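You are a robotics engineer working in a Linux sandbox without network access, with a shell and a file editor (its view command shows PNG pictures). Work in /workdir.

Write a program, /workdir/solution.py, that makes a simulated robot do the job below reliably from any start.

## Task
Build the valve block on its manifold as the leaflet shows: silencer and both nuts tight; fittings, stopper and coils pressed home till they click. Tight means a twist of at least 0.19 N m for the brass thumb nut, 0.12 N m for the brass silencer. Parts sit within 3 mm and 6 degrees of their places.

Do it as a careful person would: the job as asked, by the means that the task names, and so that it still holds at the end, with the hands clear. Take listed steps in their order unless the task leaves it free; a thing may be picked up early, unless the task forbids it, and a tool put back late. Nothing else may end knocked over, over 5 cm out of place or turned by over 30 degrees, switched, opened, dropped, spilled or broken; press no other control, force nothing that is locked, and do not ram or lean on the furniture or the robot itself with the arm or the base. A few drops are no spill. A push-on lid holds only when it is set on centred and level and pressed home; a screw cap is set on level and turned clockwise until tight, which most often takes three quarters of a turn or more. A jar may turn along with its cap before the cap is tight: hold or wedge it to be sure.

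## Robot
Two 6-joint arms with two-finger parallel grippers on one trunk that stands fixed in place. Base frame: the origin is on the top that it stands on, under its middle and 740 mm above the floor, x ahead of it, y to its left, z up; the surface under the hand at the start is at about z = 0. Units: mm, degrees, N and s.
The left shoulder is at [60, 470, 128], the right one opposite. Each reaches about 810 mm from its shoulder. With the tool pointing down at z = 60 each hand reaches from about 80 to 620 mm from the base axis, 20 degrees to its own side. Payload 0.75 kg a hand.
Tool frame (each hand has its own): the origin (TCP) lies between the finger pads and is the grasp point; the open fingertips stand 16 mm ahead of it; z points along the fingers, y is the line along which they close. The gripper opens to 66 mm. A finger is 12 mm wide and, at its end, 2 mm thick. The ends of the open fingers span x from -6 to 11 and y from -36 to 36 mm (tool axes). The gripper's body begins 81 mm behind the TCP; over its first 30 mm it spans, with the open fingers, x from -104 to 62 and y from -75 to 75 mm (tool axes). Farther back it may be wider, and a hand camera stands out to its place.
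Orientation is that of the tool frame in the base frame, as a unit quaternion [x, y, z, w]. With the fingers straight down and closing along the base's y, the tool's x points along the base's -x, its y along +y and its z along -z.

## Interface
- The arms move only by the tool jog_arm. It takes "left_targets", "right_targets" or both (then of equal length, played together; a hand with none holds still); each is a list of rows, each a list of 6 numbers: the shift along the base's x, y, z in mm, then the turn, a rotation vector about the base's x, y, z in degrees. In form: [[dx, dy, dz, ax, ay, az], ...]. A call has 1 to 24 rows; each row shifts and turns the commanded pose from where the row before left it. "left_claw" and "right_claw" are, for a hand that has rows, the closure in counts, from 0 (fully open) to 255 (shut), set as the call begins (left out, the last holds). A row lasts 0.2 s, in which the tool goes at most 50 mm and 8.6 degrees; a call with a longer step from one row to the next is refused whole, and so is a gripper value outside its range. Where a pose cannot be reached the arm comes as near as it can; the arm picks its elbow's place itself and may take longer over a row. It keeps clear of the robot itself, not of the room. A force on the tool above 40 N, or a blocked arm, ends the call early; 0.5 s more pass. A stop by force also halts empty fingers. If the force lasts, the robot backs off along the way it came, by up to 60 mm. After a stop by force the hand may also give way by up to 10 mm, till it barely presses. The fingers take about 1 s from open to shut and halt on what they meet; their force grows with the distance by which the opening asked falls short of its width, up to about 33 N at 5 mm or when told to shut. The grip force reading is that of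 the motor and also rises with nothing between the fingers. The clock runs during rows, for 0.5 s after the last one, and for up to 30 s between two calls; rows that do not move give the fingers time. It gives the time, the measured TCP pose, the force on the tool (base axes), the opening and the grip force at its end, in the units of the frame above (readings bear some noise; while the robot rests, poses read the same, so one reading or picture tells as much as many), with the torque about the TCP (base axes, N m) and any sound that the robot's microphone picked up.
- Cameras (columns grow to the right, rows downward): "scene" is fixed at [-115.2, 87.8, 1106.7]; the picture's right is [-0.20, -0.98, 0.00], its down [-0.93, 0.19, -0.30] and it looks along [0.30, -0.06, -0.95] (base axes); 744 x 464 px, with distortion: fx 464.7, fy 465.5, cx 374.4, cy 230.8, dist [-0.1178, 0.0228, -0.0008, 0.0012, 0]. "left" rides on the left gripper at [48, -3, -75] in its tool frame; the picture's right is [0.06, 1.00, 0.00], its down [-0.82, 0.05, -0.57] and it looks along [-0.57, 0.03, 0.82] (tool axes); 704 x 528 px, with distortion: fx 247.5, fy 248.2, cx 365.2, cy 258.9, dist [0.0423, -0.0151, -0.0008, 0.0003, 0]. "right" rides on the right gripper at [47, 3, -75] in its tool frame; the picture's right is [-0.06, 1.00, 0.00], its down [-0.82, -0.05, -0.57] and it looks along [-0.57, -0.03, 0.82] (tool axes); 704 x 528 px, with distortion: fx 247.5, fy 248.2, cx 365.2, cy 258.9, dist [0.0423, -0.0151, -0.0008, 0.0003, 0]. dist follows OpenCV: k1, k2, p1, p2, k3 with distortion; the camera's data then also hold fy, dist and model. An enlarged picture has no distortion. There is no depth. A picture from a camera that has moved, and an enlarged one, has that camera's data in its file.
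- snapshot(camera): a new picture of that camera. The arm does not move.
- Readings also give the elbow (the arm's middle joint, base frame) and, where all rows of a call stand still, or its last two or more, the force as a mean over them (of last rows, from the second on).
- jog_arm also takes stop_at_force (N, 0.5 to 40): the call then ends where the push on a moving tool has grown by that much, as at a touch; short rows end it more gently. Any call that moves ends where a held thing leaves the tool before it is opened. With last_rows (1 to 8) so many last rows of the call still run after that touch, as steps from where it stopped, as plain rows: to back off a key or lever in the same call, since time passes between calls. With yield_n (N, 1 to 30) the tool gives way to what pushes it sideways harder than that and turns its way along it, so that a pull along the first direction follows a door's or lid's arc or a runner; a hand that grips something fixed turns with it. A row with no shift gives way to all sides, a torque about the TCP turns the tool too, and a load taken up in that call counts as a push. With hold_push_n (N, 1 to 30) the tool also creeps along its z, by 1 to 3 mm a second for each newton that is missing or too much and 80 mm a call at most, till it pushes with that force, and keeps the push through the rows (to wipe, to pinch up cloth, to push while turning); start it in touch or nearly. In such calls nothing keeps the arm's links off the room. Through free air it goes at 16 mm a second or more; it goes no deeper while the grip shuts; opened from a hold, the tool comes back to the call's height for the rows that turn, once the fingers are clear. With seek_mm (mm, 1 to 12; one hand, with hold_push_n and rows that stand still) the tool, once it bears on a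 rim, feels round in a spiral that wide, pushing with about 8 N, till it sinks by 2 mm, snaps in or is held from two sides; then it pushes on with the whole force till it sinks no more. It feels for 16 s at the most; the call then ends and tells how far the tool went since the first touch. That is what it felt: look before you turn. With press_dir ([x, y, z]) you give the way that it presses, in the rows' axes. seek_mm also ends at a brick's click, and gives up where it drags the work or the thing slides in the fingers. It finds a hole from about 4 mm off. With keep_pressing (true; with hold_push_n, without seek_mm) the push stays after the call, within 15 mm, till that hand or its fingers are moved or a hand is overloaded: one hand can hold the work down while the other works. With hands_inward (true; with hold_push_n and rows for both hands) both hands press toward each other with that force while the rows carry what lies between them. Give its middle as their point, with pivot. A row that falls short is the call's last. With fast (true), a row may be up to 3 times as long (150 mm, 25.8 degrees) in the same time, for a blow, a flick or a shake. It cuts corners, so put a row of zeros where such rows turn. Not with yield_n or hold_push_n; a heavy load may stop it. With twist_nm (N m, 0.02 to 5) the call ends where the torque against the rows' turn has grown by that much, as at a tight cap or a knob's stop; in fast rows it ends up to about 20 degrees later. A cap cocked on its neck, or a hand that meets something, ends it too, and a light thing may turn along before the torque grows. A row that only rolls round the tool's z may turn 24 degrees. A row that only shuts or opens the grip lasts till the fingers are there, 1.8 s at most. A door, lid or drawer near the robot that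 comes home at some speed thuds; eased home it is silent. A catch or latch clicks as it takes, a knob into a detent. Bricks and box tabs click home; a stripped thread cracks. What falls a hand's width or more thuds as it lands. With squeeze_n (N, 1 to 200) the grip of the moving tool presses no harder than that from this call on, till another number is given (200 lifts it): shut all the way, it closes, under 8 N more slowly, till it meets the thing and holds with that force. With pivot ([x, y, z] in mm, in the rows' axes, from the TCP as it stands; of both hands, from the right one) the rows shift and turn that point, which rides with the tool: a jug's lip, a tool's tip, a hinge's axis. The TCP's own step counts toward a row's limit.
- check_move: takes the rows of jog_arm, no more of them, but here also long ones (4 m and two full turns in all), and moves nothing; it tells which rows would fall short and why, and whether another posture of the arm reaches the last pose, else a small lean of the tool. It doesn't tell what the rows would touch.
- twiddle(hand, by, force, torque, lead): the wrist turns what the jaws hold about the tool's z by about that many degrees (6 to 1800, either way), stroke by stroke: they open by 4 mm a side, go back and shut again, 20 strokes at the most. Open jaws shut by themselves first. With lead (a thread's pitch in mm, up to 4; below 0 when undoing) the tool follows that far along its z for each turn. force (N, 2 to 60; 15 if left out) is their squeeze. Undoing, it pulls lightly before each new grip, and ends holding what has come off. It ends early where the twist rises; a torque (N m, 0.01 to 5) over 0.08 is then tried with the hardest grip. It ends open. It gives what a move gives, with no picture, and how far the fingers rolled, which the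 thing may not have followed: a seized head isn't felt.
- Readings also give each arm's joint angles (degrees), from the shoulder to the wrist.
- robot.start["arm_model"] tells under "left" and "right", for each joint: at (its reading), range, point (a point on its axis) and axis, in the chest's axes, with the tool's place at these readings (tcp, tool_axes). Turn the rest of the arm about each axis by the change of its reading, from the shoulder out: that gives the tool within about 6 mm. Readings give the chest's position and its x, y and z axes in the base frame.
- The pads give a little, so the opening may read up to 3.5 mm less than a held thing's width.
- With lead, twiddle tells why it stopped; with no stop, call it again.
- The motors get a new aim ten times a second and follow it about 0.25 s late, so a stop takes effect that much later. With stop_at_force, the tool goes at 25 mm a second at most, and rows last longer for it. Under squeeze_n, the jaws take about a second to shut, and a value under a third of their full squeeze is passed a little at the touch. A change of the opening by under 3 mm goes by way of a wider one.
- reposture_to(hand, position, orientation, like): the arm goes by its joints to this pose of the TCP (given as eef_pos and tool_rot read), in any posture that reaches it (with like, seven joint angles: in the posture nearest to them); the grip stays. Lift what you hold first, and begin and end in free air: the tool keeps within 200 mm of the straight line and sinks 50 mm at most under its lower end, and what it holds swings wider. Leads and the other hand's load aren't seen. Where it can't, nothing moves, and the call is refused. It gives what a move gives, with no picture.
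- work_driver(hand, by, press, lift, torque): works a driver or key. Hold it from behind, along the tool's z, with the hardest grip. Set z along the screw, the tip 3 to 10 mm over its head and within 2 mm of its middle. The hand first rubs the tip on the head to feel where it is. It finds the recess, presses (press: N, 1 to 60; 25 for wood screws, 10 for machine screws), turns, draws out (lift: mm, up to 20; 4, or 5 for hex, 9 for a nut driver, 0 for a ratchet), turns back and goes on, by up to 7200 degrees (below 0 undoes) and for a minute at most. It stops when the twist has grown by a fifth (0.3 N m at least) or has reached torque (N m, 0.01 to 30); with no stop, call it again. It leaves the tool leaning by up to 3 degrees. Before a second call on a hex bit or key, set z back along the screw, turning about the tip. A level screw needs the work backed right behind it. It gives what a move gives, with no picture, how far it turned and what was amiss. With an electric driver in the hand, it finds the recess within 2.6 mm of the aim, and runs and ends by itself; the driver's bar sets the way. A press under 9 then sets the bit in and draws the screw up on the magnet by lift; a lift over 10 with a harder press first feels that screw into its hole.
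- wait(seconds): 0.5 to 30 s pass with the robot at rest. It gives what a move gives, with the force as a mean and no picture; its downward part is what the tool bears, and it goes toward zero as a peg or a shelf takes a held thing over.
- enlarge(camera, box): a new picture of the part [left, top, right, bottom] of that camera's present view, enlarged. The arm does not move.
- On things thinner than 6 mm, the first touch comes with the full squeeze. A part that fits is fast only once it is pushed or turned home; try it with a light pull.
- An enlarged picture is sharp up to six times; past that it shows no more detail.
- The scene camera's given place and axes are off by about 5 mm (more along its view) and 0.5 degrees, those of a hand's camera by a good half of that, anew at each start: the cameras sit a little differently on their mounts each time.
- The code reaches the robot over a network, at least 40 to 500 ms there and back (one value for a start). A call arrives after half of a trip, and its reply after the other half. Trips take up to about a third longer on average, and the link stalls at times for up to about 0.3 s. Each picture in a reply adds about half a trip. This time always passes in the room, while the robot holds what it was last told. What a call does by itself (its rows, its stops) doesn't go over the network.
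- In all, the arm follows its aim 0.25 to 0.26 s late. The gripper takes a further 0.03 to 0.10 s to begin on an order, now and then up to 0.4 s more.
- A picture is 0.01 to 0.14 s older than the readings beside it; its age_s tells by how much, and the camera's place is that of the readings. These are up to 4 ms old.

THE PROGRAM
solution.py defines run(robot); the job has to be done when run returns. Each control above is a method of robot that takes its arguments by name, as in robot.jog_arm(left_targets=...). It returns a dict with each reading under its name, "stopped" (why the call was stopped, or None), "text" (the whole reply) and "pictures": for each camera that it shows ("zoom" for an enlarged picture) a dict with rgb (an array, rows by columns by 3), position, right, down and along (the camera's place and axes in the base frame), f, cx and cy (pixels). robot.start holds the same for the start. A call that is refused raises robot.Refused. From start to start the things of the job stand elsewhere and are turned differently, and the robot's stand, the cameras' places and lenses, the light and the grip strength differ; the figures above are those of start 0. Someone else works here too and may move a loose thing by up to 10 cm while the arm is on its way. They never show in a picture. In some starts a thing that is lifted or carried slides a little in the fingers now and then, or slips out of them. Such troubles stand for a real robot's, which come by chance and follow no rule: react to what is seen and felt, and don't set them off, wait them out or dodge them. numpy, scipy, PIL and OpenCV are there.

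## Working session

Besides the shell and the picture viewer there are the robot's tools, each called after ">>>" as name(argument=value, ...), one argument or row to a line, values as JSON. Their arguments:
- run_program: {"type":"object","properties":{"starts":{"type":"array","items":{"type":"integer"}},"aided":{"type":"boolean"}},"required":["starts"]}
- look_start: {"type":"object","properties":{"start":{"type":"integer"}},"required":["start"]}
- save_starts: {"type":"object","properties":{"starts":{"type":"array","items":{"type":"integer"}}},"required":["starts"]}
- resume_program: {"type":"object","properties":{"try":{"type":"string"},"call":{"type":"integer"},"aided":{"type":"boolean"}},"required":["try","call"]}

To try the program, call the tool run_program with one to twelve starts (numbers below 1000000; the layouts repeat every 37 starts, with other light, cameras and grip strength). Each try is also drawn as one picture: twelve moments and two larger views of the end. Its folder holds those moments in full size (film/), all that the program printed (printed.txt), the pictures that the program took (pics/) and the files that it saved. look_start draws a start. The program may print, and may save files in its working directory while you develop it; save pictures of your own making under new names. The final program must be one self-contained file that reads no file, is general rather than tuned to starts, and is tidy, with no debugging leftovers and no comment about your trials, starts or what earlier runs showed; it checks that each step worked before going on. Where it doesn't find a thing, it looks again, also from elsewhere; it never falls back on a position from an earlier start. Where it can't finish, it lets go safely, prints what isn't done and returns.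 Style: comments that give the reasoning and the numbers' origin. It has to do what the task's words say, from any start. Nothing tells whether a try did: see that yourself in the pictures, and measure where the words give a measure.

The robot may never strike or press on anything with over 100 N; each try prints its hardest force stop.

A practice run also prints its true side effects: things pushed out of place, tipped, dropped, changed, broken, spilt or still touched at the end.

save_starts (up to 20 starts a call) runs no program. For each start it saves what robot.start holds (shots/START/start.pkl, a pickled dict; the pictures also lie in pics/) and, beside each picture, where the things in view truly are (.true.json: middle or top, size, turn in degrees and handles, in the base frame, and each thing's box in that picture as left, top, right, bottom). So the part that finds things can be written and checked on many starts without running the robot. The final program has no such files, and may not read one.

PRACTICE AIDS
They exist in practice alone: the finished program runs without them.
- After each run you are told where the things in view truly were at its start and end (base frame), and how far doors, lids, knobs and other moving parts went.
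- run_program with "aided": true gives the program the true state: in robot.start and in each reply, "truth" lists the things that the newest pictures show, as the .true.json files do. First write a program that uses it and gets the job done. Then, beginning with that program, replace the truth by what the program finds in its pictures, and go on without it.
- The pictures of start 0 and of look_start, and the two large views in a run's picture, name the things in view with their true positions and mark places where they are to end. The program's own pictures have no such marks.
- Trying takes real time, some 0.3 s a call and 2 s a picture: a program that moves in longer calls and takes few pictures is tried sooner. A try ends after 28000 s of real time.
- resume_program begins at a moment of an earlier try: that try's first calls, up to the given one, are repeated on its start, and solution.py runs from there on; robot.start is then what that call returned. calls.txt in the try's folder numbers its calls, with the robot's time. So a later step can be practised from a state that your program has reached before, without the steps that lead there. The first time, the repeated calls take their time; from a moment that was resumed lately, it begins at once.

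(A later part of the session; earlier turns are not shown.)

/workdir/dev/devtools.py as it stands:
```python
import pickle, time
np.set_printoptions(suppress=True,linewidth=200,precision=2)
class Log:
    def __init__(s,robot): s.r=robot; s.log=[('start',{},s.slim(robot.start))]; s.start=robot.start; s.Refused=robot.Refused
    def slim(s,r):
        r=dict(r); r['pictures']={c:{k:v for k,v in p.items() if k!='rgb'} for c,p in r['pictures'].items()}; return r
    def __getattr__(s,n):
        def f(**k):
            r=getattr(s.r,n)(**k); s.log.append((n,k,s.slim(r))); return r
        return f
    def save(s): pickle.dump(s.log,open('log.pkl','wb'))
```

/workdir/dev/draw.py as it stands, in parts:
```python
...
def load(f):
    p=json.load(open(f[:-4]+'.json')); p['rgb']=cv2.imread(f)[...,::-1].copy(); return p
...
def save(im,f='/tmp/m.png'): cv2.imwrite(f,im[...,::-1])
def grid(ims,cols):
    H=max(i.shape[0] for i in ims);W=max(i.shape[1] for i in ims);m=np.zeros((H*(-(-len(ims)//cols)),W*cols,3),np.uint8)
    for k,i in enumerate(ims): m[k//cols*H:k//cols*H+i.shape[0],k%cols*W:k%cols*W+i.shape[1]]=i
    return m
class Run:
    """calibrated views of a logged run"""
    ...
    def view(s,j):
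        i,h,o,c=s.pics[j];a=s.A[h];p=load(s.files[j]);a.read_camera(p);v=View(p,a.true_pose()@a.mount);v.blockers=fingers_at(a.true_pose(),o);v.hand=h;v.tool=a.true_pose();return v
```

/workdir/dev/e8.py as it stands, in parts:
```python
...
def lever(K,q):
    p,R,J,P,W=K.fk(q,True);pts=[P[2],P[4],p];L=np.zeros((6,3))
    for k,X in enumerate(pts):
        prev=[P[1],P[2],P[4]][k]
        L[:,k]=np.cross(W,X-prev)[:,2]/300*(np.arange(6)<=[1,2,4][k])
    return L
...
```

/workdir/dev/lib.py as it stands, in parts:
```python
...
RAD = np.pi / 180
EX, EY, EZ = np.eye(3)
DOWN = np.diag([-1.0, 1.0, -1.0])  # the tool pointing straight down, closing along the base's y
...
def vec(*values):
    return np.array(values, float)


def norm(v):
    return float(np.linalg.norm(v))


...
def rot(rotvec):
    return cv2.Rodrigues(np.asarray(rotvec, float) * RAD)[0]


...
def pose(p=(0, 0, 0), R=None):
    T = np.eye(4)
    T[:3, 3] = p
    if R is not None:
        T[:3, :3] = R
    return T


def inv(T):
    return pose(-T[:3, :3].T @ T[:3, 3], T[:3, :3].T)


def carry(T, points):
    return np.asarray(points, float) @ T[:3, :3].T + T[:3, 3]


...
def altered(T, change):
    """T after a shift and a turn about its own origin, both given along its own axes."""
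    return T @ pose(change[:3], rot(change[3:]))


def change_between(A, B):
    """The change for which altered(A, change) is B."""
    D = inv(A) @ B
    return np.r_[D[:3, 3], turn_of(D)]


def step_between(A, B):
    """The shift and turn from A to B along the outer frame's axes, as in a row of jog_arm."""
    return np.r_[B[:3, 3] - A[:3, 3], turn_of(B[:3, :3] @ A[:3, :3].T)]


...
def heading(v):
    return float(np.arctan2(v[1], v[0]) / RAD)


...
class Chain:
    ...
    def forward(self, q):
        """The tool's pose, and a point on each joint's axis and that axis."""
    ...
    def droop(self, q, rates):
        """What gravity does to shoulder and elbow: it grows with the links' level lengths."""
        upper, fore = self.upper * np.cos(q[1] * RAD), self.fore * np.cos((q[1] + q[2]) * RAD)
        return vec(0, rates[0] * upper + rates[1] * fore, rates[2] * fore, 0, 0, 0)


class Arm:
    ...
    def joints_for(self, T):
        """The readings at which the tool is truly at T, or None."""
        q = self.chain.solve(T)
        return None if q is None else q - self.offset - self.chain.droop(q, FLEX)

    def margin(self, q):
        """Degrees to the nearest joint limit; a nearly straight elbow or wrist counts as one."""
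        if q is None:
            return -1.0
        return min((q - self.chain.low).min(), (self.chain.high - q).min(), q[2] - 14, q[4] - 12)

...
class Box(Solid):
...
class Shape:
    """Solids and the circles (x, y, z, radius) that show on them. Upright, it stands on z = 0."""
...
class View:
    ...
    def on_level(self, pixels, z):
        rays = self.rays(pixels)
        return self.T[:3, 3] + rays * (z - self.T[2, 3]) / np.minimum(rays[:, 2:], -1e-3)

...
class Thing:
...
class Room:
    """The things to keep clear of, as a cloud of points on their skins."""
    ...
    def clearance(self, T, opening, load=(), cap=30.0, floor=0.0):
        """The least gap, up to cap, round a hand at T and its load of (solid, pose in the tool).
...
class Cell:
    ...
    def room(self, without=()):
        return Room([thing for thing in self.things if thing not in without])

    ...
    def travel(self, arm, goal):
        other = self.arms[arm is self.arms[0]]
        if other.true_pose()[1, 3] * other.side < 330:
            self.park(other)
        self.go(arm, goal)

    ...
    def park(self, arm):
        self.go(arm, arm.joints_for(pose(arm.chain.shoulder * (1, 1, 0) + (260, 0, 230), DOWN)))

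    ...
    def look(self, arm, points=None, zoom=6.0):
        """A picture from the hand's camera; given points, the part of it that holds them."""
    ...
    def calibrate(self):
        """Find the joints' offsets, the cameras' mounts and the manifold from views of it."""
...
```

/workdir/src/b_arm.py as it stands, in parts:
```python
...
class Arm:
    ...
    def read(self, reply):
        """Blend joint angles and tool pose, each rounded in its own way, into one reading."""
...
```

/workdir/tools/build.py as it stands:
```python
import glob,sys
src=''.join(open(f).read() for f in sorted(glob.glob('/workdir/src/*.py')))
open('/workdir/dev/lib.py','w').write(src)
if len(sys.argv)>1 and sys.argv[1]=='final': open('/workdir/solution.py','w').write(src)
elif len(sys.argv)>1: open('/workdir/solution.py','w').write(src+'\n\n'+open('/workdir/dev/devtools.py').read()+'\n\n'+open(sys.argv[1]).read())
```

View /tmp/m.png

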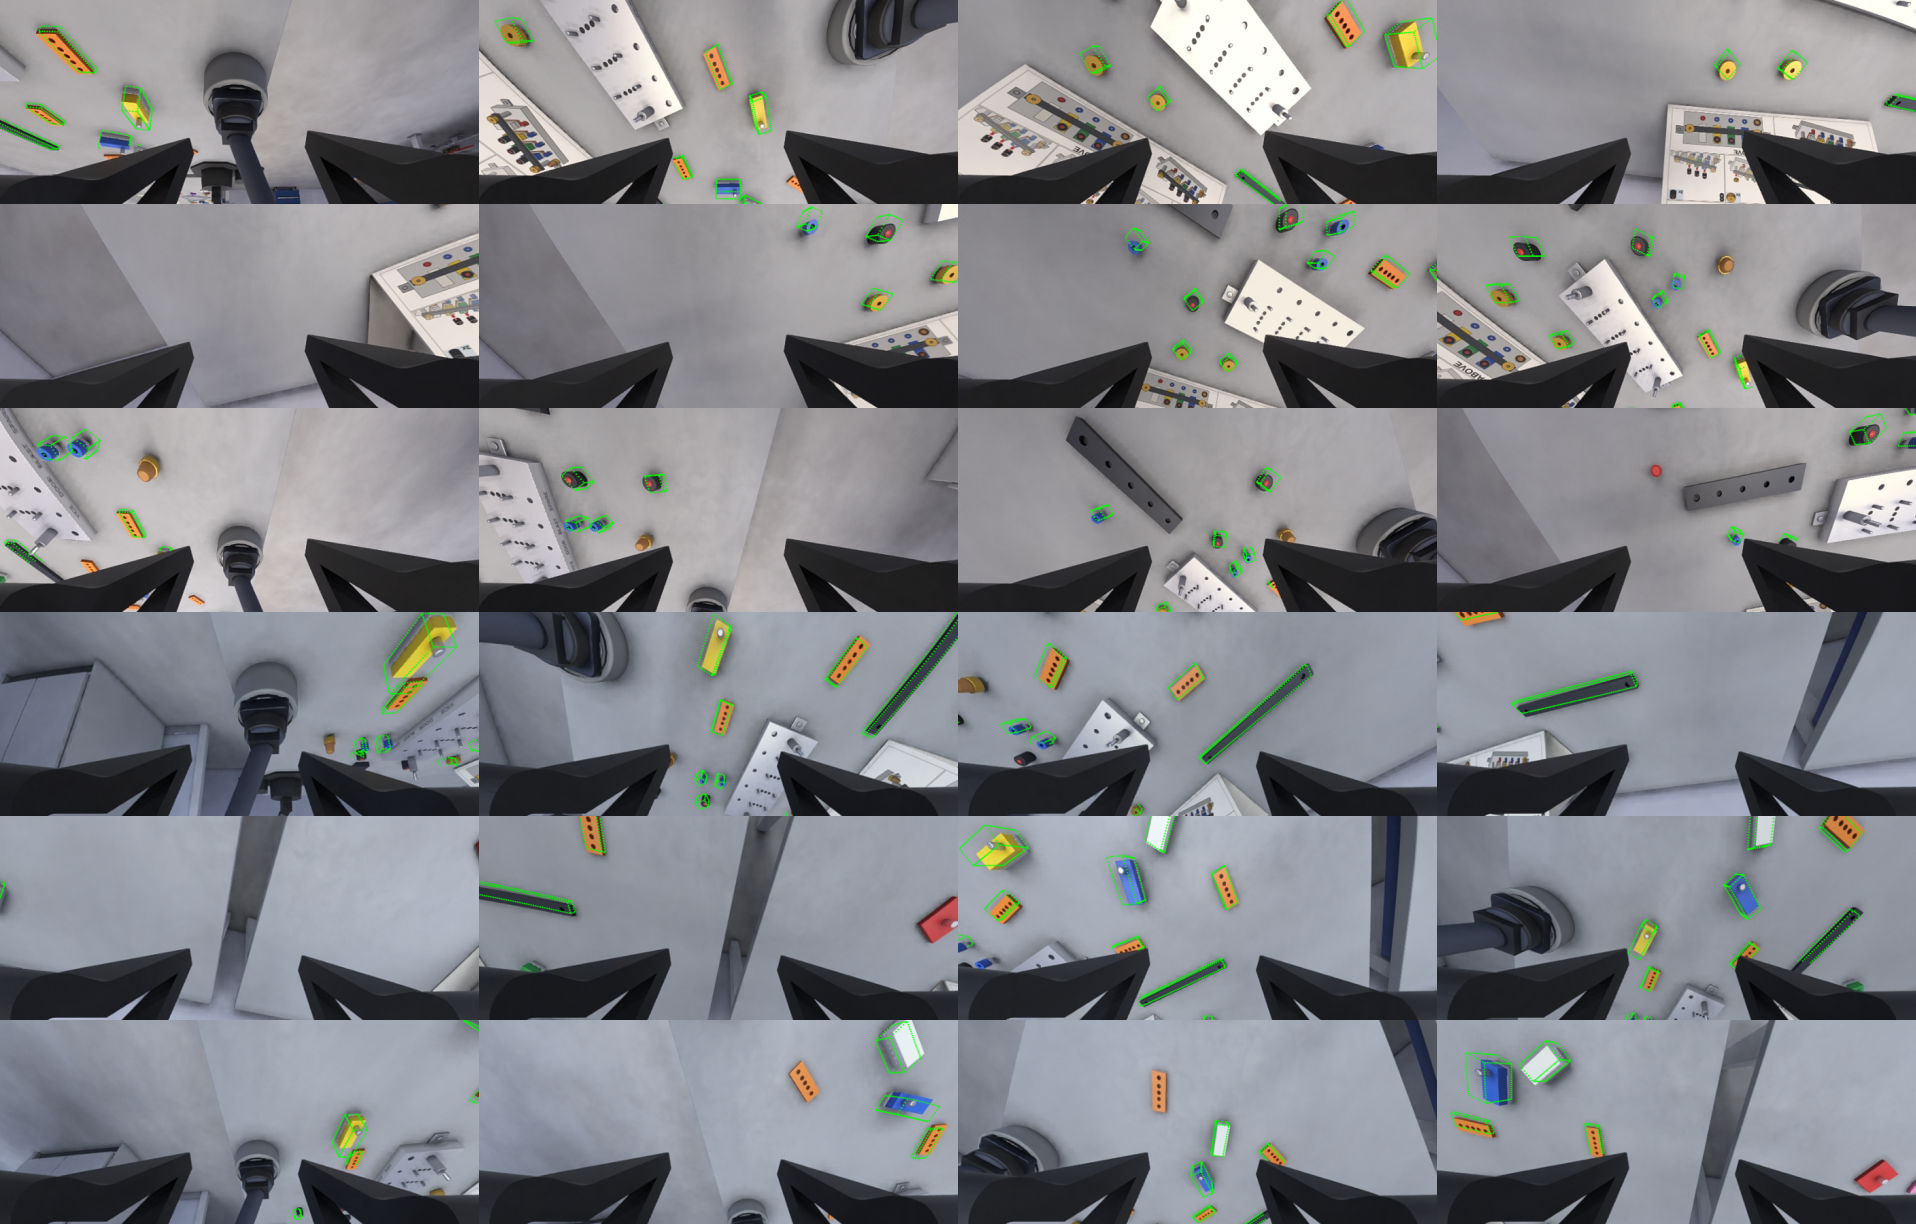

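```bash
cd /workdir/dev && cat > e13.py <<'E'
from draw import *
import lib,sys
Rs=[Run('008_start%d'%s) for s in (0,5,14,31)]
doubt = np.r_[np.tile(vec(2, 2, 2, 2.5, 2.5, 2.5, 3, 3, 3, 0.3, 0.3, 0.3), 2), 50, 50, 0.01, 10]
def mis(R,x,g,raw=False):
    M=R.M@pose(x[24:27],rot(EZ*x[27]));M[2,3]+=g[5];rows=[]
    for h,q,seen,pivot,root in R.cal['s']:
        a=R.A[h];own=x[12*(h=='right'):]
        T,P,W=a.chain.forward(q)
        dq=a.chain.droop(q,g[:3]/300);lever=-np.cross(W,T[:3,3]-P[4])[:,2]/200
        dq[3:5]+=g[3]*lever[3:5];dq[1]+=g[4]*lever[1];dq[2]+=g[4]*lever[2]
        cam=a.chain.forward(q+own[:6]+dq)[0]@altered(a.given_mount,own[6:12])
        m=change_between(cam@seen,M@pivot);rows.append(m if raw else root@m)
    return np.array(rows) if raw else np.r_[np.ravel(rows),x/doubt]
for free in ([],[5],[0,1,2,5],[0,1,2,3,4,5]):
    def G(y): g=np.zeros(6);g[free]=y;return g
    f=lambda z:np.concatenate([mis(R,z[28*i:28*i+28],G(z[112:])) for i,R in enumerate(Rs)])
    r=least_squares(f,np.zeros(112+len(free)),method='lm',ftol=1e-4)
    C=np.linalg.inv(r.jac.T@r.jac);sd=np.sqrt(np.diag(C))
    print(free,round(2*r.cost),G(r.x[112:]),sd[112:],np.vstack([mis(R,r.x[28*i:28*i+28],G(r.x[112:]),True) for i,R in enumerate(Rs)]).std(0))
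print(sd[:28])
for i in range(4): print(r.x[28*i:28*i+24].reshape(2,12))
E
time python3 e13.py
cat > x3.py <<'E'
def run(robot):
    robot=Log(robot)
    try: body(robot)
    finally: robot.save()
def body(robot):
    c=Cell(robot);truth=robot.start['truth']
    c.things.append(Thing('board',Shape([Box((520,700),(-160,300),(0,300))],spacing=15),np.eye(4)))
    c.calibrate();L,R=c.arms;M=c.manifold.T
    pickle.dump(dict(s=[(a.hand,)+tuple(r) for a,*r in c.sightings],M=c.manifold.T,arms={a.hand:(a.offset,a.mount) for a in c.arms}),open('cal.pkl','wb'))
    for t in truth:
        a,b,h=np.array(t['size'])/2;c.things.append(Thing(t['name'],Shape([Box((-a,a),(-b,b),(-h,h))]),pose(t['centre'],rot(EZ*t['yaw']))))
    items=[(t['name'],np.array(t['centre']),t['size']) for t in [truth[i] for i in (3,4,7,8,9,12,14)]]
    items+=[('silencer',vec(411,-262,16),[22,22,40]),('stopper',vec(347,-118,7),[40,40,20]),('post',carry(M,[-10,100,30]),[30,30,70]),('pins',carry(M,[0,63,7]),[50,20,20])]
    meta=[]
    for name,p,size in items:
        a=L if p[1]>0 else R;room=c.room();n=0
        out=heading(p-a.chain.shoulder)
        for elev,dist,azs in ((62,135,(0,40,-40,90)),(14,190,(0,30,-30,60,-60)),(22,190,(90,-90,60,-60,120,-120))):
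            ok=False
            for az,d in itertools.product(azs,(dist,dist+50,dist+100)):
              for off in (35,45,55):
                Rr=rot(EZ*(out+az))@rot(-EY*(90-elev-off if elev<50 else 0))@DOWN
                s=rot(EZ*(out+az))@vec(np.cos(elev*RAD),0,-np.sin(elev*RAD))
                T=pose(p-s*d-Rr@a.mount[:3,3],Rr);q=a.joints_for(T)
                if a.margin(q)>5 and room.clearance(T,66)>18: ok=True;break
              if ok: break
            if not ok: print('none',name,elev);continue
            c.travel(a,q);m=min(max(size),70)*.62
            c.look(a,p+np.array(list(itertools.product((-m,m),(-m,m),(-size[2]*.6,size[2]*.6)))));meta.append((name,p,elev))
    pickle.dump(meta,open('meta.pkl','wb'))
E
python3 - <<'E'
from draw import *
R=Run('008_start0')
for j in range(16,28):
    v=R.view(j);hsv=cv2.cvtColor(v.rgb,cv2.COLOR_RGB2HSV)
    for nm,m in (('red',((hsv[...,0]<5)|(hsv[...,0]>170))&(hsv[...,1]>130)&(hsv[...,2]>90)),('warm',(hsv[...,0]>8)&(hsv[...,0]<20)&(hsv[...,1]>90)&(hsv[...,2]>90))):
        n,l,st,c=cv2.connectedComponentsWithStats(m.astype(np.uint8))
        for k in range(1,n):
            p=v.on_level(c[k],7 if nm=='red' else 24)[0]
            if st[k,4]>60 and p[1]<-50 and p[0]<500: print(nm,p.round(),end=' ')
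E
```

```text
[] 1048 [0. 0. 0. 0. 0. 0.] [] [0.31 0.41 0.66 0.29 0.81 0.12]
[5] 1033 [0.   0.   0.   0.   0.   0.79] [0.2] [0.31 0.41 0.66 0.29 0.81 0.12]
[0, 1, 2, 5] 942 [ 0.13  0.34 -0.54  0.    0.    1.26] [0.02 0.27 0.23 0.24] [0.32 0.39 0.64 0.29 0.81 0.11]
[0, 1, 2, 3, 4, 5] 933 [ 0.21  0.32 -0.44  0.16  0.02  0.4 ] [0.04 0.27 0.23 0.05 0.02 0.37] [0.31 0.38 0.64 0.29 0.81 0.11]
[0.05 0.27 0.23 0.03 0.06 0.3  0.33 0.35 0.33 0.04 0.17 0.24 0.04 0.27 0.23 0.03 0.06 0.3  0.34 0.4  0.4  0.04 0.17 0.24 0.34 0.21 0.01 0.06]
[[ 0.03 -0.45  0.2  -0.33  0.54 -3.33  1.46  1.16  1.72 -0.35 -0.08 -0.13]
 [-1.56 -0.8   0.41  3.51  1.46 -1.01 -1.16 -2.71 -1.79 -0.15  0.49  0.34]]
[[ 0.31 -0.54  0.17  0.06  0.46  3.94  1.58  2.95 -1.76  0.03 -0.03  0.03]
 [ 1.42  0.03  0.1  -1.96 -2.47 -0.69  0.04  1.55  3.09 -0.09 -0.04 -0.04]]
[[-0.28 -0.65  0.35 -1.65 -2.3  -3.31 -5.83 -2.05  2.72 -0.07 -0.13 -0.09]
 [-0.49 -0.47  0.64 -0.75  0.54 -5.41 -1.24  1.54  0.67  0.17 -0.04 -0.11]]
[[ 1.06 -0.54  0.22 -3.02 -0.6  -0.51  1.41  1.63 -1.19 -0.09  0.02 -0.01]
 [-0.48 -0.77  0.73  1.91 -1.72  0.02  3.29 -2.5  -1.68 -0.06  0.14  0.07]]
red [ 347. -113.    7.] red [ 379. -125.    7.] red [ 346. -113.    7.] warm [ 408. -265.   24.] warm [ 411. -262.   24.] warm [ 405. -258.   24.] red [ 346. -111.    7.] warm [ 405. -266.   24.] red [ 347. -113.    7.] warm [ 408. -267.   24.] red [ 346. -112.    7.] red [ 345. -113.    7.] red [ 346. -112.    7.] warm [ 404. -262.   24.] red [ 347. -104.    7.] warm [ 408. -259.   24.] 
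real	0m43.823s
user	0m43.940s
sys	0m0.095s
```

```bash
cd /workdir/dev && cat > e14.py <<'E'
exec(open('e13.py').read().split('for free in')[0])
g=np.array([.15,0,-.2,.1,0,0])
for R in Rs[1:3]:
    r=least_squares(lambda x:mis(R,x,g),np.zeros(28),method='lm',loss='linear')
    for s,a,b in zip(R.cal['s'],mis(R,r.x,g,True),r.fun[:-28].reshape(-1,6)): print(s[0][0],s[1].round(),'%.0f'%norm(s[2][:3,3]),a,b.round(1))
E
python3 e14.py; cd ..; sed -i "s/vec(411,-262,16)/vec(407,-263,18)/; s/vec(347,-118,7)/vec(346,-112,7)/" dev/x3.py; python3 tools/build.py dev/x3.py
```

```text
l [-64. -58.  32.   0. 106. -64.] 433 [-0.29  0.01 -0.22  0.18 -0.23  0.01] [-1.2  0.1  0.   0.7 -0.5 -0.5]
l [-61. -48.  42.  -1.  76.  10.] 285 [-0.19  0.18 -0.02  0.09 -0.02 -0.  ] [-0.9  0.9 -0.1  0.9  0.  -0.1]
l [ -61.  -49.   51.   -1.   69. -101.] 246 [ 0.16  0.22 -0.03  0.02  0.06 -0.07] [ 0.8  1.1 -0.2  0.   0.5 -0.9]
l [-76. -42.  41.  26.  78. -70.] 249 [ 0.04 -0.09 -0.    0.08 -0.   -0.01] [ 0.2 -0.4  0.   0.7  0.1 -0.2]
l [-62. -65.  86.  -0.  29.  -4.] 253 [ 0.09  0.03  0.08 -0.08 -0.01 -0.  ] [ 0.4  0.1  0.2 -1.  -0.2  0. ]
l [-61. -95. 107.  -3.  33.  29.] 407 [ 0.04  0.04  0.15 -0.1  -0.08  0.07] [ 0.2  0.2  0.3 -1.4 -0.8  0.6]
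l [-49. -45.  43. -25.  77.  82.] 274 [-0.02  0.02  0.1   0.19  0.06  0.1 ] [-0.1  0.1  0.3  2.2  0.4  2.1]
l [-62. -45.  45.  -0.  71. -43.] 242 [-0.   -0.32 -0.24 -0.06  0.37 -0.19] [-0.  -1.6 -0.7 -0.5  2.9 -0.9]
r [ 51. -75.  53.   0. 102.  51.] 397 [-0.56  1.05 -3.56  1.96  6.13  0.38] [-2.3  3.7 -3.1  0.9 12.1  0.4]
r [ 50. -72.  74.  -2.  86. -13.] 272 [ 0.13 -0.45 -0.26  0.57  0.51  0.16] [ 0.6 -2.1 -0.9  4.8  3.2  0.9]
r [ 46. -67.  72.   2.  87.  99.] 237 [-0.28  0.03 -0.45 -0.12 -0.29  0.02] [-1.4  0.1 -1.3 -0.5 -1.7  0.7]
r [ 65. -71.  83. -22.  79.  75.] 236 [-0.16 -0.73  0.62  0.11 -0.27 -0.09] [-0.8 -3.4  1.9  1.7 -2.4 -1.5]
r [  45. -102.  127.    3.   28.   -1.] 253 [ 0.97 -0.79 -0.16  0.03  0.05 -0.16] [ 4.8 -3.9 -0.7  0.5  0.5 -2.8]
r [  40. -138.  131.    8.   55.  -37.] 400 [-0.37  1.81  2.48 -0.34 -0.13 -0.16] [-1.8  8.8  6.4 -1.3 -0.7 -1. ]
r [ 28. -72.  81.  24.  82. -91.] 270 [-0.28 -0.26 -0.4   0.3  -0.14  0.09] [-1.4 -1.3 -1.3  3.5 -0.6  2.4]
r [ 45. -64.  68.   2.  88.  40.] 234 [-0.34  0.13 -0.52  0.22 -0.14 -0.02] [-1.7  0.6 -1.6  1.8 -1.5  0.2]
l [-64. -58.  32.   0. 105. -64.] 370 [-0.52  0.77 -0.02 -0.08  0.09 -0.01] [-2.3  2.9  0.4 -1.7 -0.1 -0. ]
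l [-61. -69.  69.   2.  93.  11.] 277 [-0.6   0.08  0.17  0.09  0.09 -0.02] [-2.9  0.4  0.5  0.7 -0.1  0.2]
l [-60. -71.  76.   2.  87. -98.] 238 [ 0.32 -0.04 -0.08  0.28  0.44  0.01] [ 1.5 -0.2 -0.3  2.1  1.1  0.5]
l [-81. -76.  88.  26.  80. -72.] 242 [-0.01 -0.26 -0.23  0.04  0.36 -0.08] [-0.  -1.2 -0.7  0.6  3.2 -0.9]
l [ -59. -107.  130.   -2.   29.    8.] 255 [ 0.76 -0.57  0.36 -0.01  0.12 -0.16] [ 3.7 -2.8  1.2 -0.4  1.3 -1.9]
l [ -48. -143.  131.  -10.   61.   49.] 404 [ 0.5   0.27  0.11  0.05  0.04 -0.21] [ 2.4  1.4  0.2  0.6  0.5 -2.8]
l [-43. -75.  84. -21.  81.  97.] 264 [-0.49  0.08  0.24  0.36 -0.08  0.08] [-2.4  0.4  0.7  3.7 -1.4  1.1]
l [-60. -55.  57.   2. 101. -35.] 230 [-0.11  0.08 -0.19  0.08  0.27  0.02] [-0.5  0.4 -0.6  0.7  1.4  0.7]
r [ 72. -66.  46.  -0.  90.  72.] 394 [-0.47  0.44 -1.26  0.28  0.83  0.29] [-2.   1.6 -1.  -0.4  0.7  0.2]
r [ 70. -53.  47.   1.  85.  -7.] 277 [ 0.1   0.02 -0.06  0.07  0.07  0.01] [ 0.5  0.1 -0.2  0.7  0.3 -0.2]
r [ 69. -54.  54.   1.  80. 104.] 242 [ 0.31 -0.2   0.12  0.05 -0.18 -0.02] [ 1.5 -1.   0.3  0.6 -0.4  0.4]
r [ 84. -48.  47. -23.  86.  70.] 248 [ 0.1   0.12 -0.15  0.03 -0.03  0.05] [ 0.5  0.6 -0.5  0.1 -0.4  1. ]
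r [ 70. -79. 104.   0.  24.   6.] 256 [-0.18  0.09  0.14 -0.01 -0.07 -0.02] [-0.9  0.4  0.5 -0.1 -0.8  0.1]
r [  68. -111.  119.    3.   37.  -28.] 407 [-0.08 -0.36 -0.04  0.09 -0.01  0.01] [-0.4 -1.8 -0.2  1.1 -0.2 -0. ]
r [ 57. -49.  46.  23.  88. -78.] 267 [-0.01  0.09  0.27 -0.05  0.07 -0.06] [-0.   0.4  0.9 -0.5  0.6 -1.3]
r [ 69. -51.  50.   1.  80.  45.] 237 [ 0.04  0.13 -0.15  0.   -0.07 -0.02] [ 0.2  0.6 -0.5 -0.1 -0.5 -0. ]
```

>>> run_program(
  starts=[0],
  aided=true,
)

```text
start 0: the program crashed; ended at 142 s after 63 calls; force stops 0; side effects: none; picture: runs/009_start0/film.png
truly, at the start (base frame, mm): orange seal plate middle [342.0, 321.0, 4.0], turned -27.0 degrees; orange seal plate middle [527.0, 399.0, 4.0], turned -33.0 degrees; orange seal plate middle [172.0, 171.0, 4.0], turned 77.0 degrees; orange seal plate middle [246.0, 300.0, 4.0], turned -36.0 degrees; blue valve middle [124.0, 231.0, 23.0], turned 111.0 degrees; green valve middle [265.0, 405.0, 23.0], turned -155.0 degrees; yellow valve middle [424.0, 358.0, 23.0], turned 132.0 degrees; white blanking block middle [329.0, 397.0, 14.0], turned -141.0 degrees; clamping strap middle [466.0, 98.0, 5.0], turned 66.0 degrees; black coil middle [190.0, -341.0, 13.0], turned 45.0 degrees; black coil middle [477.0, -221.0, 13.0], turned -146.0 degrees; black coil middle [369.0, -125.0, 13.0], turned -56.0 degrees; brass thumb nut middle [386.0, -319.0, 9.0], turned -30.0 degrees; brass thumb nut middle [236.0, 92.0, 9.0], turned -50.0 degrees; blue air fitting middle [363.0, -221.0, 16.0], turned -173.0 degrees; blue air fitting middle [452.0, -160.0, 16.0], turned -175.0 degrees
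truly, at the end (base frame, mm): orange seal plate middle [342.0, 321.0, 4.0], turned -27.0 degrees; orange seal plate middle [527.0, 399.0, 4.0], turned -33.0 degrees; orange seal plate middle [172.0, 171.0, 4.0], turned 77.0 degrees; orange seal plate middle [246.0, 300.0, 4.0], turned -36.0 degrees; blue valve middle [124.0, 231.0, 23.0], turned 111.0 degrees; green valve middle [265.0, 405.0, 23.0], turned -155.0 degrees; yellow valve middle [424.0, 358.0, 23.0], turned 132.0 degrees; white blanking block middle [329.0, 397.0, 14.0], turned -141.0 degrees; clamping strap middle [466.0, 98.0, 5.0], turned 66.0 degrees; black coil middle [190.0, -341.0, 13.0], turned 45.0 degrees; black coil middle [477.0, -221.0, 13.0], turned -146.0 degrees; black coil middle [369.0, -125.0, 13.0], turned -56.0 degrees; brass thumb nut middle [386.0, -319.0, 9.0], turned -30.0 degrees; brass thumb nut middle [236.0, 92.0, 9.0], turned -50.0 degrees; blue air fitting middle [363.0, -221.0, 16.0], turned -173.0 degrees; blue air fitting middle [452.0, -160.0, 16.0], turned -175.0 degrees
none clamping strap 62
none clamping strap 14
Traceback (most recent call last):
  File "solution.py", line 928, in run
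    try: body(robot)
         ~~~~^^^^^^^
  File "solution.py", line 953, in body
    c.travel(a,q);m=min(max(size),70)*.62
    ~~~~~~~~^^^^^
  File "solution.py", line 800, in travel
    self.go(arm, goal)
    ~~~~~~~^^^^^^^^^^^
  File "solution.py", line 806, in go
    raise Trouble("the %s arm was stopped on its way: %s" % (arm.hand, arm.reply["stopped"]))
<run_path>.Trouble: the right arm was stopped on its way: None
```

```bash
cd /workdir/dev && python3 - <<'E'
from draw import *
log=pickle.load(open('/workdir/runs/009_start0/log.pkl','rb'))
for n,k,r in log[-7:]:
    if n=='jog_arm':
        print(n,[ (a,len(b)) for a,b in k.items() if 'targ' in a],r['right_joint angles'],r['right_eef_pos'],r['time']);print([l for l in r['text'].split('\n') if not l.startswith(('left','right','chest','time'))])
E
```

```text
jog_arm [('left_targets', 24)] [1.6, -19.0, 0.0, 109.5, -3.3, 87.9, 1.2] [324.8, -474.2, 229.3] 132.7
[]
jog_arm [('right_targets', 11)] [45.9, -25.5, 0.0, 150.2, -3.6, 54.0, 0.7] [189.2, -350.8, 54.4] 135.5
[]
jog_arm [('right_targets', 21)] [-32.2, -2.8, 0.0, 141.8, 22.9, 74.5, -152.1] [220.8, -482.6, 47.8] 140.1
[]
jog_arm [('right_targets', 5)] [-32.2, -2.3, 0.0, 141.9, 22.9, 73.7, -152.4] [221.7, -483.2, 44.5] 141.1
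[]
jog_arm [('right_targets', 5)] [-32.2, -1.9, 0.0, 141.9, 23.1, 73.6, -152.6] [221.7, -483.0, 43.6] 142.1
[]
```

```bash
cd /workdir/dev && python3 - <<'E'
from draw import *
log=pickle.load(open('/workdir/runs/009_start0/log.pkl','rb'))
for n,k,r in log[-3:]:
    print(np.array(k['right_targets'])[-5:]);print(r['text'][-900:])
E
```

```text
[[  1.02  -9.57   0.85   4.74  -4.39   2.  ]
 [ -3.11   2.2  -22.67   0.32   0.52  -0.12]
 [ -1.13   0.38 -19.89  -0.06   0.08   0.02]
 [  0.     0.     0.     0.     0.     0.  ]
 [  2.49  -1.32   2.19  -0.57  -0.51   0.21]]
ime: 140.1
left_eef_pos: [321.0, 471.2, 230.7]
left_tool_rot: [0.028, 1.0, 0.004, 0.004]
left_wrist_force: [2.2, -0.3, 1.2]
left_ft_torque: [0.06, 0.05, 0.05]
left_opening: 66.1
left_grip_force: 0.2
left_joint angles: [0.1, -18.9, 0.0, 109.0, -0.5, 89.3, -3.1]
left_elbow: [20.4, 470.4, 428.5]
right_eef_pos: [220.8, -482.6, 47.8]
right_tool_rot: [0.759, -0.561, -0.277, -0.179]
right_wrist_force: [1.7, 0.1, 2.9]
right_ft_torque: [0.01, 0.16, 0.01]
right_opening: 65.9
right_grip_force: 0.0
right_joint angles: [-32.2, -2.8, 0.0, 141.8, 22.9, 74.5, -152.1]
right_elbow: [95.8, -493.1, 430.7]
right hand out of reach, approached as far as the arm can: row 19 (row 19: the arm would meet the robot's body; short by 7.0 mm and 0.0 degrees)
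right joints allow a turn about the tool's z of: [320.0, -20.0]
chest position: [0.0, -0.2, 128.0]
chest axes: [[1.0, 0.0, 0.0], [0.0, 1.0, 0.0], [0.0, 0.0, 1.0]]
[[ 1.74 -0.91  1.71 -0.31 -0.24  0.12]
 [-2.4   1.48 -9.58  0.7   0.47 -0.21]
 [-0.   -0.    0.    0.    0.    0.  ]
 [ 0.    0.    0.    0.    0.    0.  ]
 [ 2.49 -1.32  2.19 -0.57 -0.51  0.21]]
time: 141.1
left_eef_pos: [321.1, 471.1, 230.7]
left_tool_rot: [0.028, 1.0, 0.004, 0.004]
left_wrist_force: [2.0, 0.1, 0.6]
left_ft_torque: [0.05, 0.07, 0.1]
left_opening: 66.1
left_grip_force: 0.0
left_joint angles: [0.1, -18.9, 0.0, 109.1, -0.5, 89.3, -3.1]
left_elbow: [20.4, 470.4, 428.5]
right_eef_pos: [221.7, -483.2, 44.5]
right_tool_rot: [0.76, -0.562, -0.274, -0.178]
right_wrist_force: [1.0, 1.5, 2.3]
right_ft_torque: [0.01, 0.1, -0.02]
right_opening: 65.9
right_grip_force: 0.1
right_joint angles: [-32.2, -2.3, 0.0, 141.9, 22.9, 73.7, -152.4]
right_elbow: [99.2, -495.5, 429.5]
right hand out of reach, approached as far as the arm can: row 2 (row 2: the arm would meet the robot's body; short by 6.0 mm and 1.0 degrees)
right joints allow a turn about the tool's z of: [320.0, -20.0]
chest position: [0.0, -0.2, 128.0]
chest axes: [[1.0, 0.0, 0.0], [0.0, 1.0, 0.0], [0.0, 0.0, 1.0]]
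[[ 1.16  0.17  1.24 -0.21 -0.17  0.2 ]
 [-3.27  2.17 -6.37  0.94  0.66 -0.2 ]
 [-0.   -0.    0.    0.    0.    0.  ]
 [ 0.    0.    0.    0.    0.    0.  ]
 [ 2.49 -1.32  2.19 -0.57 -0.51  0.21]]
time: 142.1
left_eef_pos: [321.0, 471.1, 230.7]
left_tool_rot: [0.028, 1.0, 0.004, 0.004]
left_wrist_force: [1.5, 0.2, 1.7]
left_ft_torque: [0.06, 0.08, 0.09]
left_opening: 66.1
left_grip_force: 0.0
left_joint angles: [0.1, -18.9, 0.0, 109.1, -0.5, 89.3, -3.1]
left_elbow: [20.4, 470.4, 428.5]
right_eef_pos: [221.7, -483.0, 43.6]
right_tool_rot: [0.759, -0.562, -0.277, -0.179]
right_wrist_force: [1.0, 0.0, 3.4]
right_ft_torque: [0.02, 0.14, 0.01]
right_opening: 65.9
right_grip_force: 0.1
right_joint angles: [-32.2, -1.9, 0.0, 141.9, 23.1, 73.6, -152.6]
right_elbow: [103.0, -494.9, 429.7]
right hand out of reach, approached as far as the arm can: row 2 (row 2: the arm would meet the robot's body; short by 5.0 mm and 1.0 degrees)
right joints allow a turn about the tool's z of: [320.0, -20.0]
chest position: [0.0, -0.2, 128.0]
chest axes: [[1.0, 0.0, 0.0], [0.0, 1.0, 0.0], [0.0, 0.0, 1.0]]
```

View /workdir/runs/009_start0/film.png

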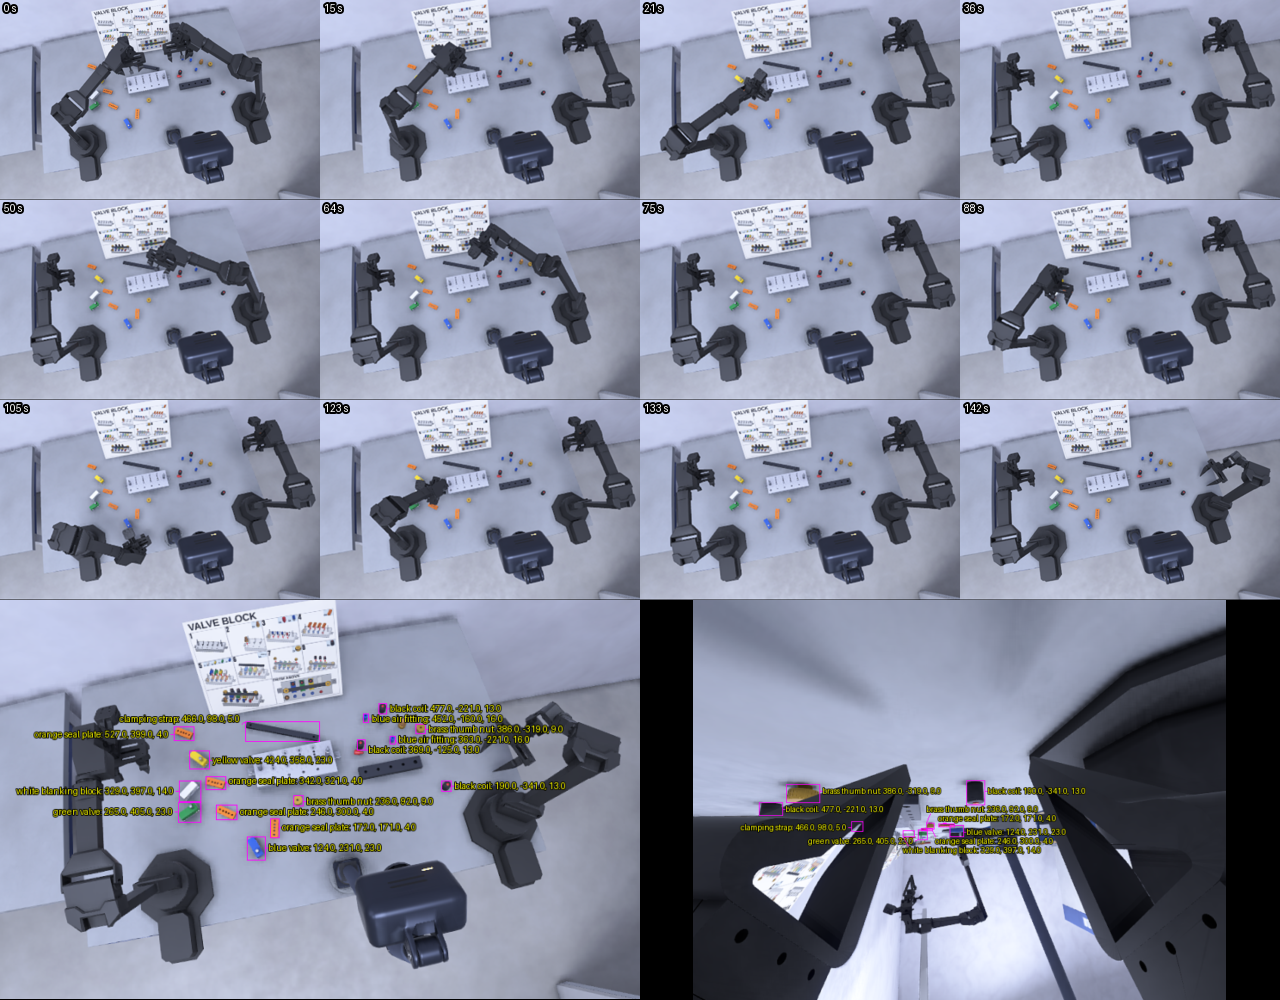

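```bash
cd /workdir && python3 - <<'E'
s=open('dev/x3.py').read()
s=s.replace("(3,4,7,8,9,12,14)","(10,12,14)").replace("room.clearance(T,66)>18","room.clearance(T,66)>18 and norm(T[:2,3]-a.chain.shoulder[:2])>240")
s=s.replace("    meta=[]\n","""    meta=[];probe=[]
    c.park(L);c.park(R);room=Room(c.things[:3])
    def chk(a,T):
        r=robot.check_move(**{a.hand+'_targets':[[float(v) for v in step_between(a.chain.forward(a.aim)[0],T)]]});return r
    for name,p,Rr in [('far v',(400,400),DOWN)]+[('far cam%d'%t,(400,470),rot(-EY*t)@DOWN) for t in (45,55,70)]+[('far br%d'%t,(400,470),rot(EY*t)@DOWN) for t in (35,45)]+[('base r%d y%d'%(r,y),(60+r*.5,470-r*.866),rot(EZ*(y-60))@DOWN) for r in (130,160,190) for y in (0,90,170)]+[('mast r%d y%d'%(r,y),(0,r),rot(EZ*(y-90))@DOWN) for r in (70,100,130) for y in (0,90,170)]:
        T=pose((*p,19),Rr);r=chk(L,T);print(name,round(room.clearance(T,66,floor=20,cap=60)),r['text'][:230].replace('\\n',' '))
    print(r.keys())
""")
open('dev/x3.py','w').write(s)
E
python3 tools/build.py dev/x3.py
```

```text
(no output)
```

>>> run_program(
  starts=[0],
  aided=true,
)

```text
start 0: the program ran to its end; ended at 171 s after 104 calls; force stops 0; side effects: none; picture: runs/010_start0/film.png
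truly, at the start (base frame, mm): orange seal plate middle [342.0, 321.0, 4.0], turned -27.0 degrees; orange seal plate middle [527.0, 399.0, 4.0], turned -33.0 degrees; orange seal plate middle [172.0, 171.0, 4.0], turned 77.0 degrees; orange seal plate middle [246.0, 300.0, 4.0], turned -36.0 degrees; blue valve middle [124.0, 231.0, 23.0], turned 111.0 degrees; green valve middle [265.0, 405.0, 23.0], turned -155.0 degrees; yellow valve middle [424.0, 358.0, 23.0], turned 132.0 degrees; white blanking block middle [329.0, 397.0, 14.0], turned -141.0 degrees; clamping strap middle [466.0, 98.0, 5.0], turned 66.0 degrees; black coil middle [190.0, -341.0, 13.0], turned 45.0 degrees; black coil middle [477.0, -221.0, 13.0], turned -146.0 degrees; black coil middle [369.0, -125.0, 13.0], turned -56.0 degrees; brass thumb nut middle [386.0, -319.0, 9.0], turned -30.0 degrees; brass thumb nut middle [236.0, 92.0, 9.0], turned -50.0 degrees; blue air fitting middle [363.0, -221.0, 16.0], turned -173.0 degrees; blue air fitting middle [452.0, -160.0, 16.0], turned -175.0 degrees
truly, at the end (base frame, mm): orange seal plate middle [342.0, 321.0, 4.0], turned -27.0 degrees; orange seal plate middle [527.0, 399.0, 4.0], turned -33.0 degrees; orange seal plate middle [172.0, 171.0, 4.0], turned 77.0 degrees; orange seal plate middle [246.0, 300.0, 4.0], turned -36.0 degrees; blue valve middle [124.0, 231.0, 23.0], turned 111.0 degrees; green valve middle [265.0, 405.0, 23.0], turned -155.0 degrees; yellow valve middle [424.0, 358.0, 23.0], turned 132.0 degrees; white blanking block middle [329.0, 397.0, 14.0], turned -141.0 degrees; clamping strap middle [466.0, 98.0, 5.0], turned 66.0 degrees; black coil middle [190.0, -341.0, 13.0], turned 45.0 degrees; black coil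 middle [477.0, -221.0, 13.0], turned -146.0 degrees; black coil middle [369.0, -125.0, 13.0], turned -56.0 degrees; brass thumb nut middle [386.0, -319.0, 9.0], turned -30.0 degrees; brass thumb nut middle [236.0, 92.0, 9.0], turned -50.0 degrees; blue air fitting middle [363.0, -221.0, 16.0], turned -173.0 degrees; blue air fitting middle [452.0, -160.0, 16.0], turned -175.0 degrees
0, 0.0] degrees about th
base r160 y0 17 every row is in reach
base r160 y90 3 left hand would fall short: row 1 (row 1: the arm would meet the robot's body; short by 81.0 mm and 9.0 degrees; no clear posture reaches the last pose from here; it does with the tool turned by [13.0, 7.0, 0.0] degrees about the 
base r160 y170 0 every row is in reach
base r190 y0 23 every row is in reach
base r190 y90 23 every row is in reach
base r190 y170 0 every row is in reach
mast r70 y0 -1 left hand would fall short: row 1 (row 1: the arm would meet the robot's body; short by 39.0 mm and 6.0 degrees; no clear posture reaches the last pose from here; it does with the tool turned by [0.0, 30.0, 0.0] degrees about the 
mast r70 y90 -7 left hand would fall short: row 1 (row 1: the arm would meet the robot's body; short by 43.0 mm and 0.0 degrees; no clear posture reaches the last pose from here)
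mast r70 y170 -1 left hand would fall short: row 1 (row 1: the arm would meet the robot's body; short by 16.0 mm and 2.0 degrees; no clear posture reaches the last pose from here; it does with the tool turned by [-12.0, -9.0, 0.0] degrees about th
mast r100 y0 -21 left hand would fall short: row 1 (row 1: the arm would meet the robot's body; short by 28.0 mm and 4.0 degrees; no clear posture reaches the last pose from here; it does with the tool turned by [-15.0, 0.0, 0.0] degrees about the
mast r100 y90 -5 left hand would fall short: row 1 (row 1: the arm would meet the robot's body; short by 11.0 mm and 0.0 degrees; no clear posture reaches the last pose from here; it does with the tool turned by [-15.0, 0.0, 0.0] degrees about the
mast r100 y170 6 left hand would fall short: row 1 (row 1: joint 6 at its end (1 is at the shoulder); short by 13.0 mm and 2.0 degrees; no clear posture reaches the last pose from here; it does with the tool turned by [-3.0, -15.0, 0.0] degrees ab
mast r130 y0 -18 left hand would fall short: row 1 (row 1: the arm would meet the robot's body; short by 7.0 mm and 1.0 degrees; no clear posture reaches the last pose from here; it does with the tool turned by [0.0, 15.0, 0.0] degrees about the b
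mast r130 y90 22 every row is in reach
mast r130 y170 23 left hand would fall short: row 1 (row 1: joint 6 at its end (1 is at the shoulder); short by 13.0 mm and 2.0 degrees; no clear posture reaches the last pose from here; it does with the tool turned by [-3.0, -15.0, 0.0] degrees ab
dict_keys(['stopped', 'text', 'left hand would fall short', 'truth', 'pictures'])
```

```bash
cd /workdir && cut -c1-150 runs/010_start0/printed.txt | head -16; cd dev; cat > e15.py <<'E'
from draw import *
import sys
ims=[]
for d in ('009_start0','010_start0'):
    R=Run(d)
    for j in range(16,len(R.pics)):
        v=R.view(j);im=v.rgb.copy();cv2.putText(im,'%s %d'%(d[:3],j),(5,40),0,1.3,(255,0,0),3)
        ims.append(cv2.resize(im,None,fx=.4,fy=.4,interpolation=cv2.INTER_AREA))
save(grid(ims,7))
E
python3 e15.py
```

```text
far v 23 every row is in reach
far cam45 23 every row is in reach
far cam55 8 every row is in reach
far cam70 -16 left hand would fall short: row 1 (row 1: the arm can't take that pose from this posture; short by 76.0 mm and 23.0 degrees; another pos
far br35 23 every row is in reach
far br45 1 every row is in reach
base r130 y0 -8 left hand would fall short: row 1 (row 1: the arm would meet the robot's body; short by 29.0 mm and 5.0 degrees; no clear posture reac
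base r130 y90 -11 left hand would fall short: row 1 (row 1: the arm would meet the robot's body; short by 103.0 mm and 11.0 degrees; no clear posture 
base r130 y170 0 left hand would fall short: row 1 (row 1: the arm would meet the robot's body; short by 112.0 mm and 40.0 degrees; no clear posture r
base r160 y0 17 every row is in reach
base r160 y90 3 left hand would fall short: row 1 (row 1: the arm would meet the robot's body; short by 81.0 mm and 9.0 degrees; no clear posture reac
base r160 y170 0 every row is in reach
base r190 y0 23 every row is in reach
base r190 y90 23 every row is in reach
base r190 y170 0 every row is in reach
mast r70 y0 -1 left hand would fall short: row 1 (row 1: the arm would meet the robot's body; short by 39.0 mm and 6.0 degrees; no clear posture reach
```

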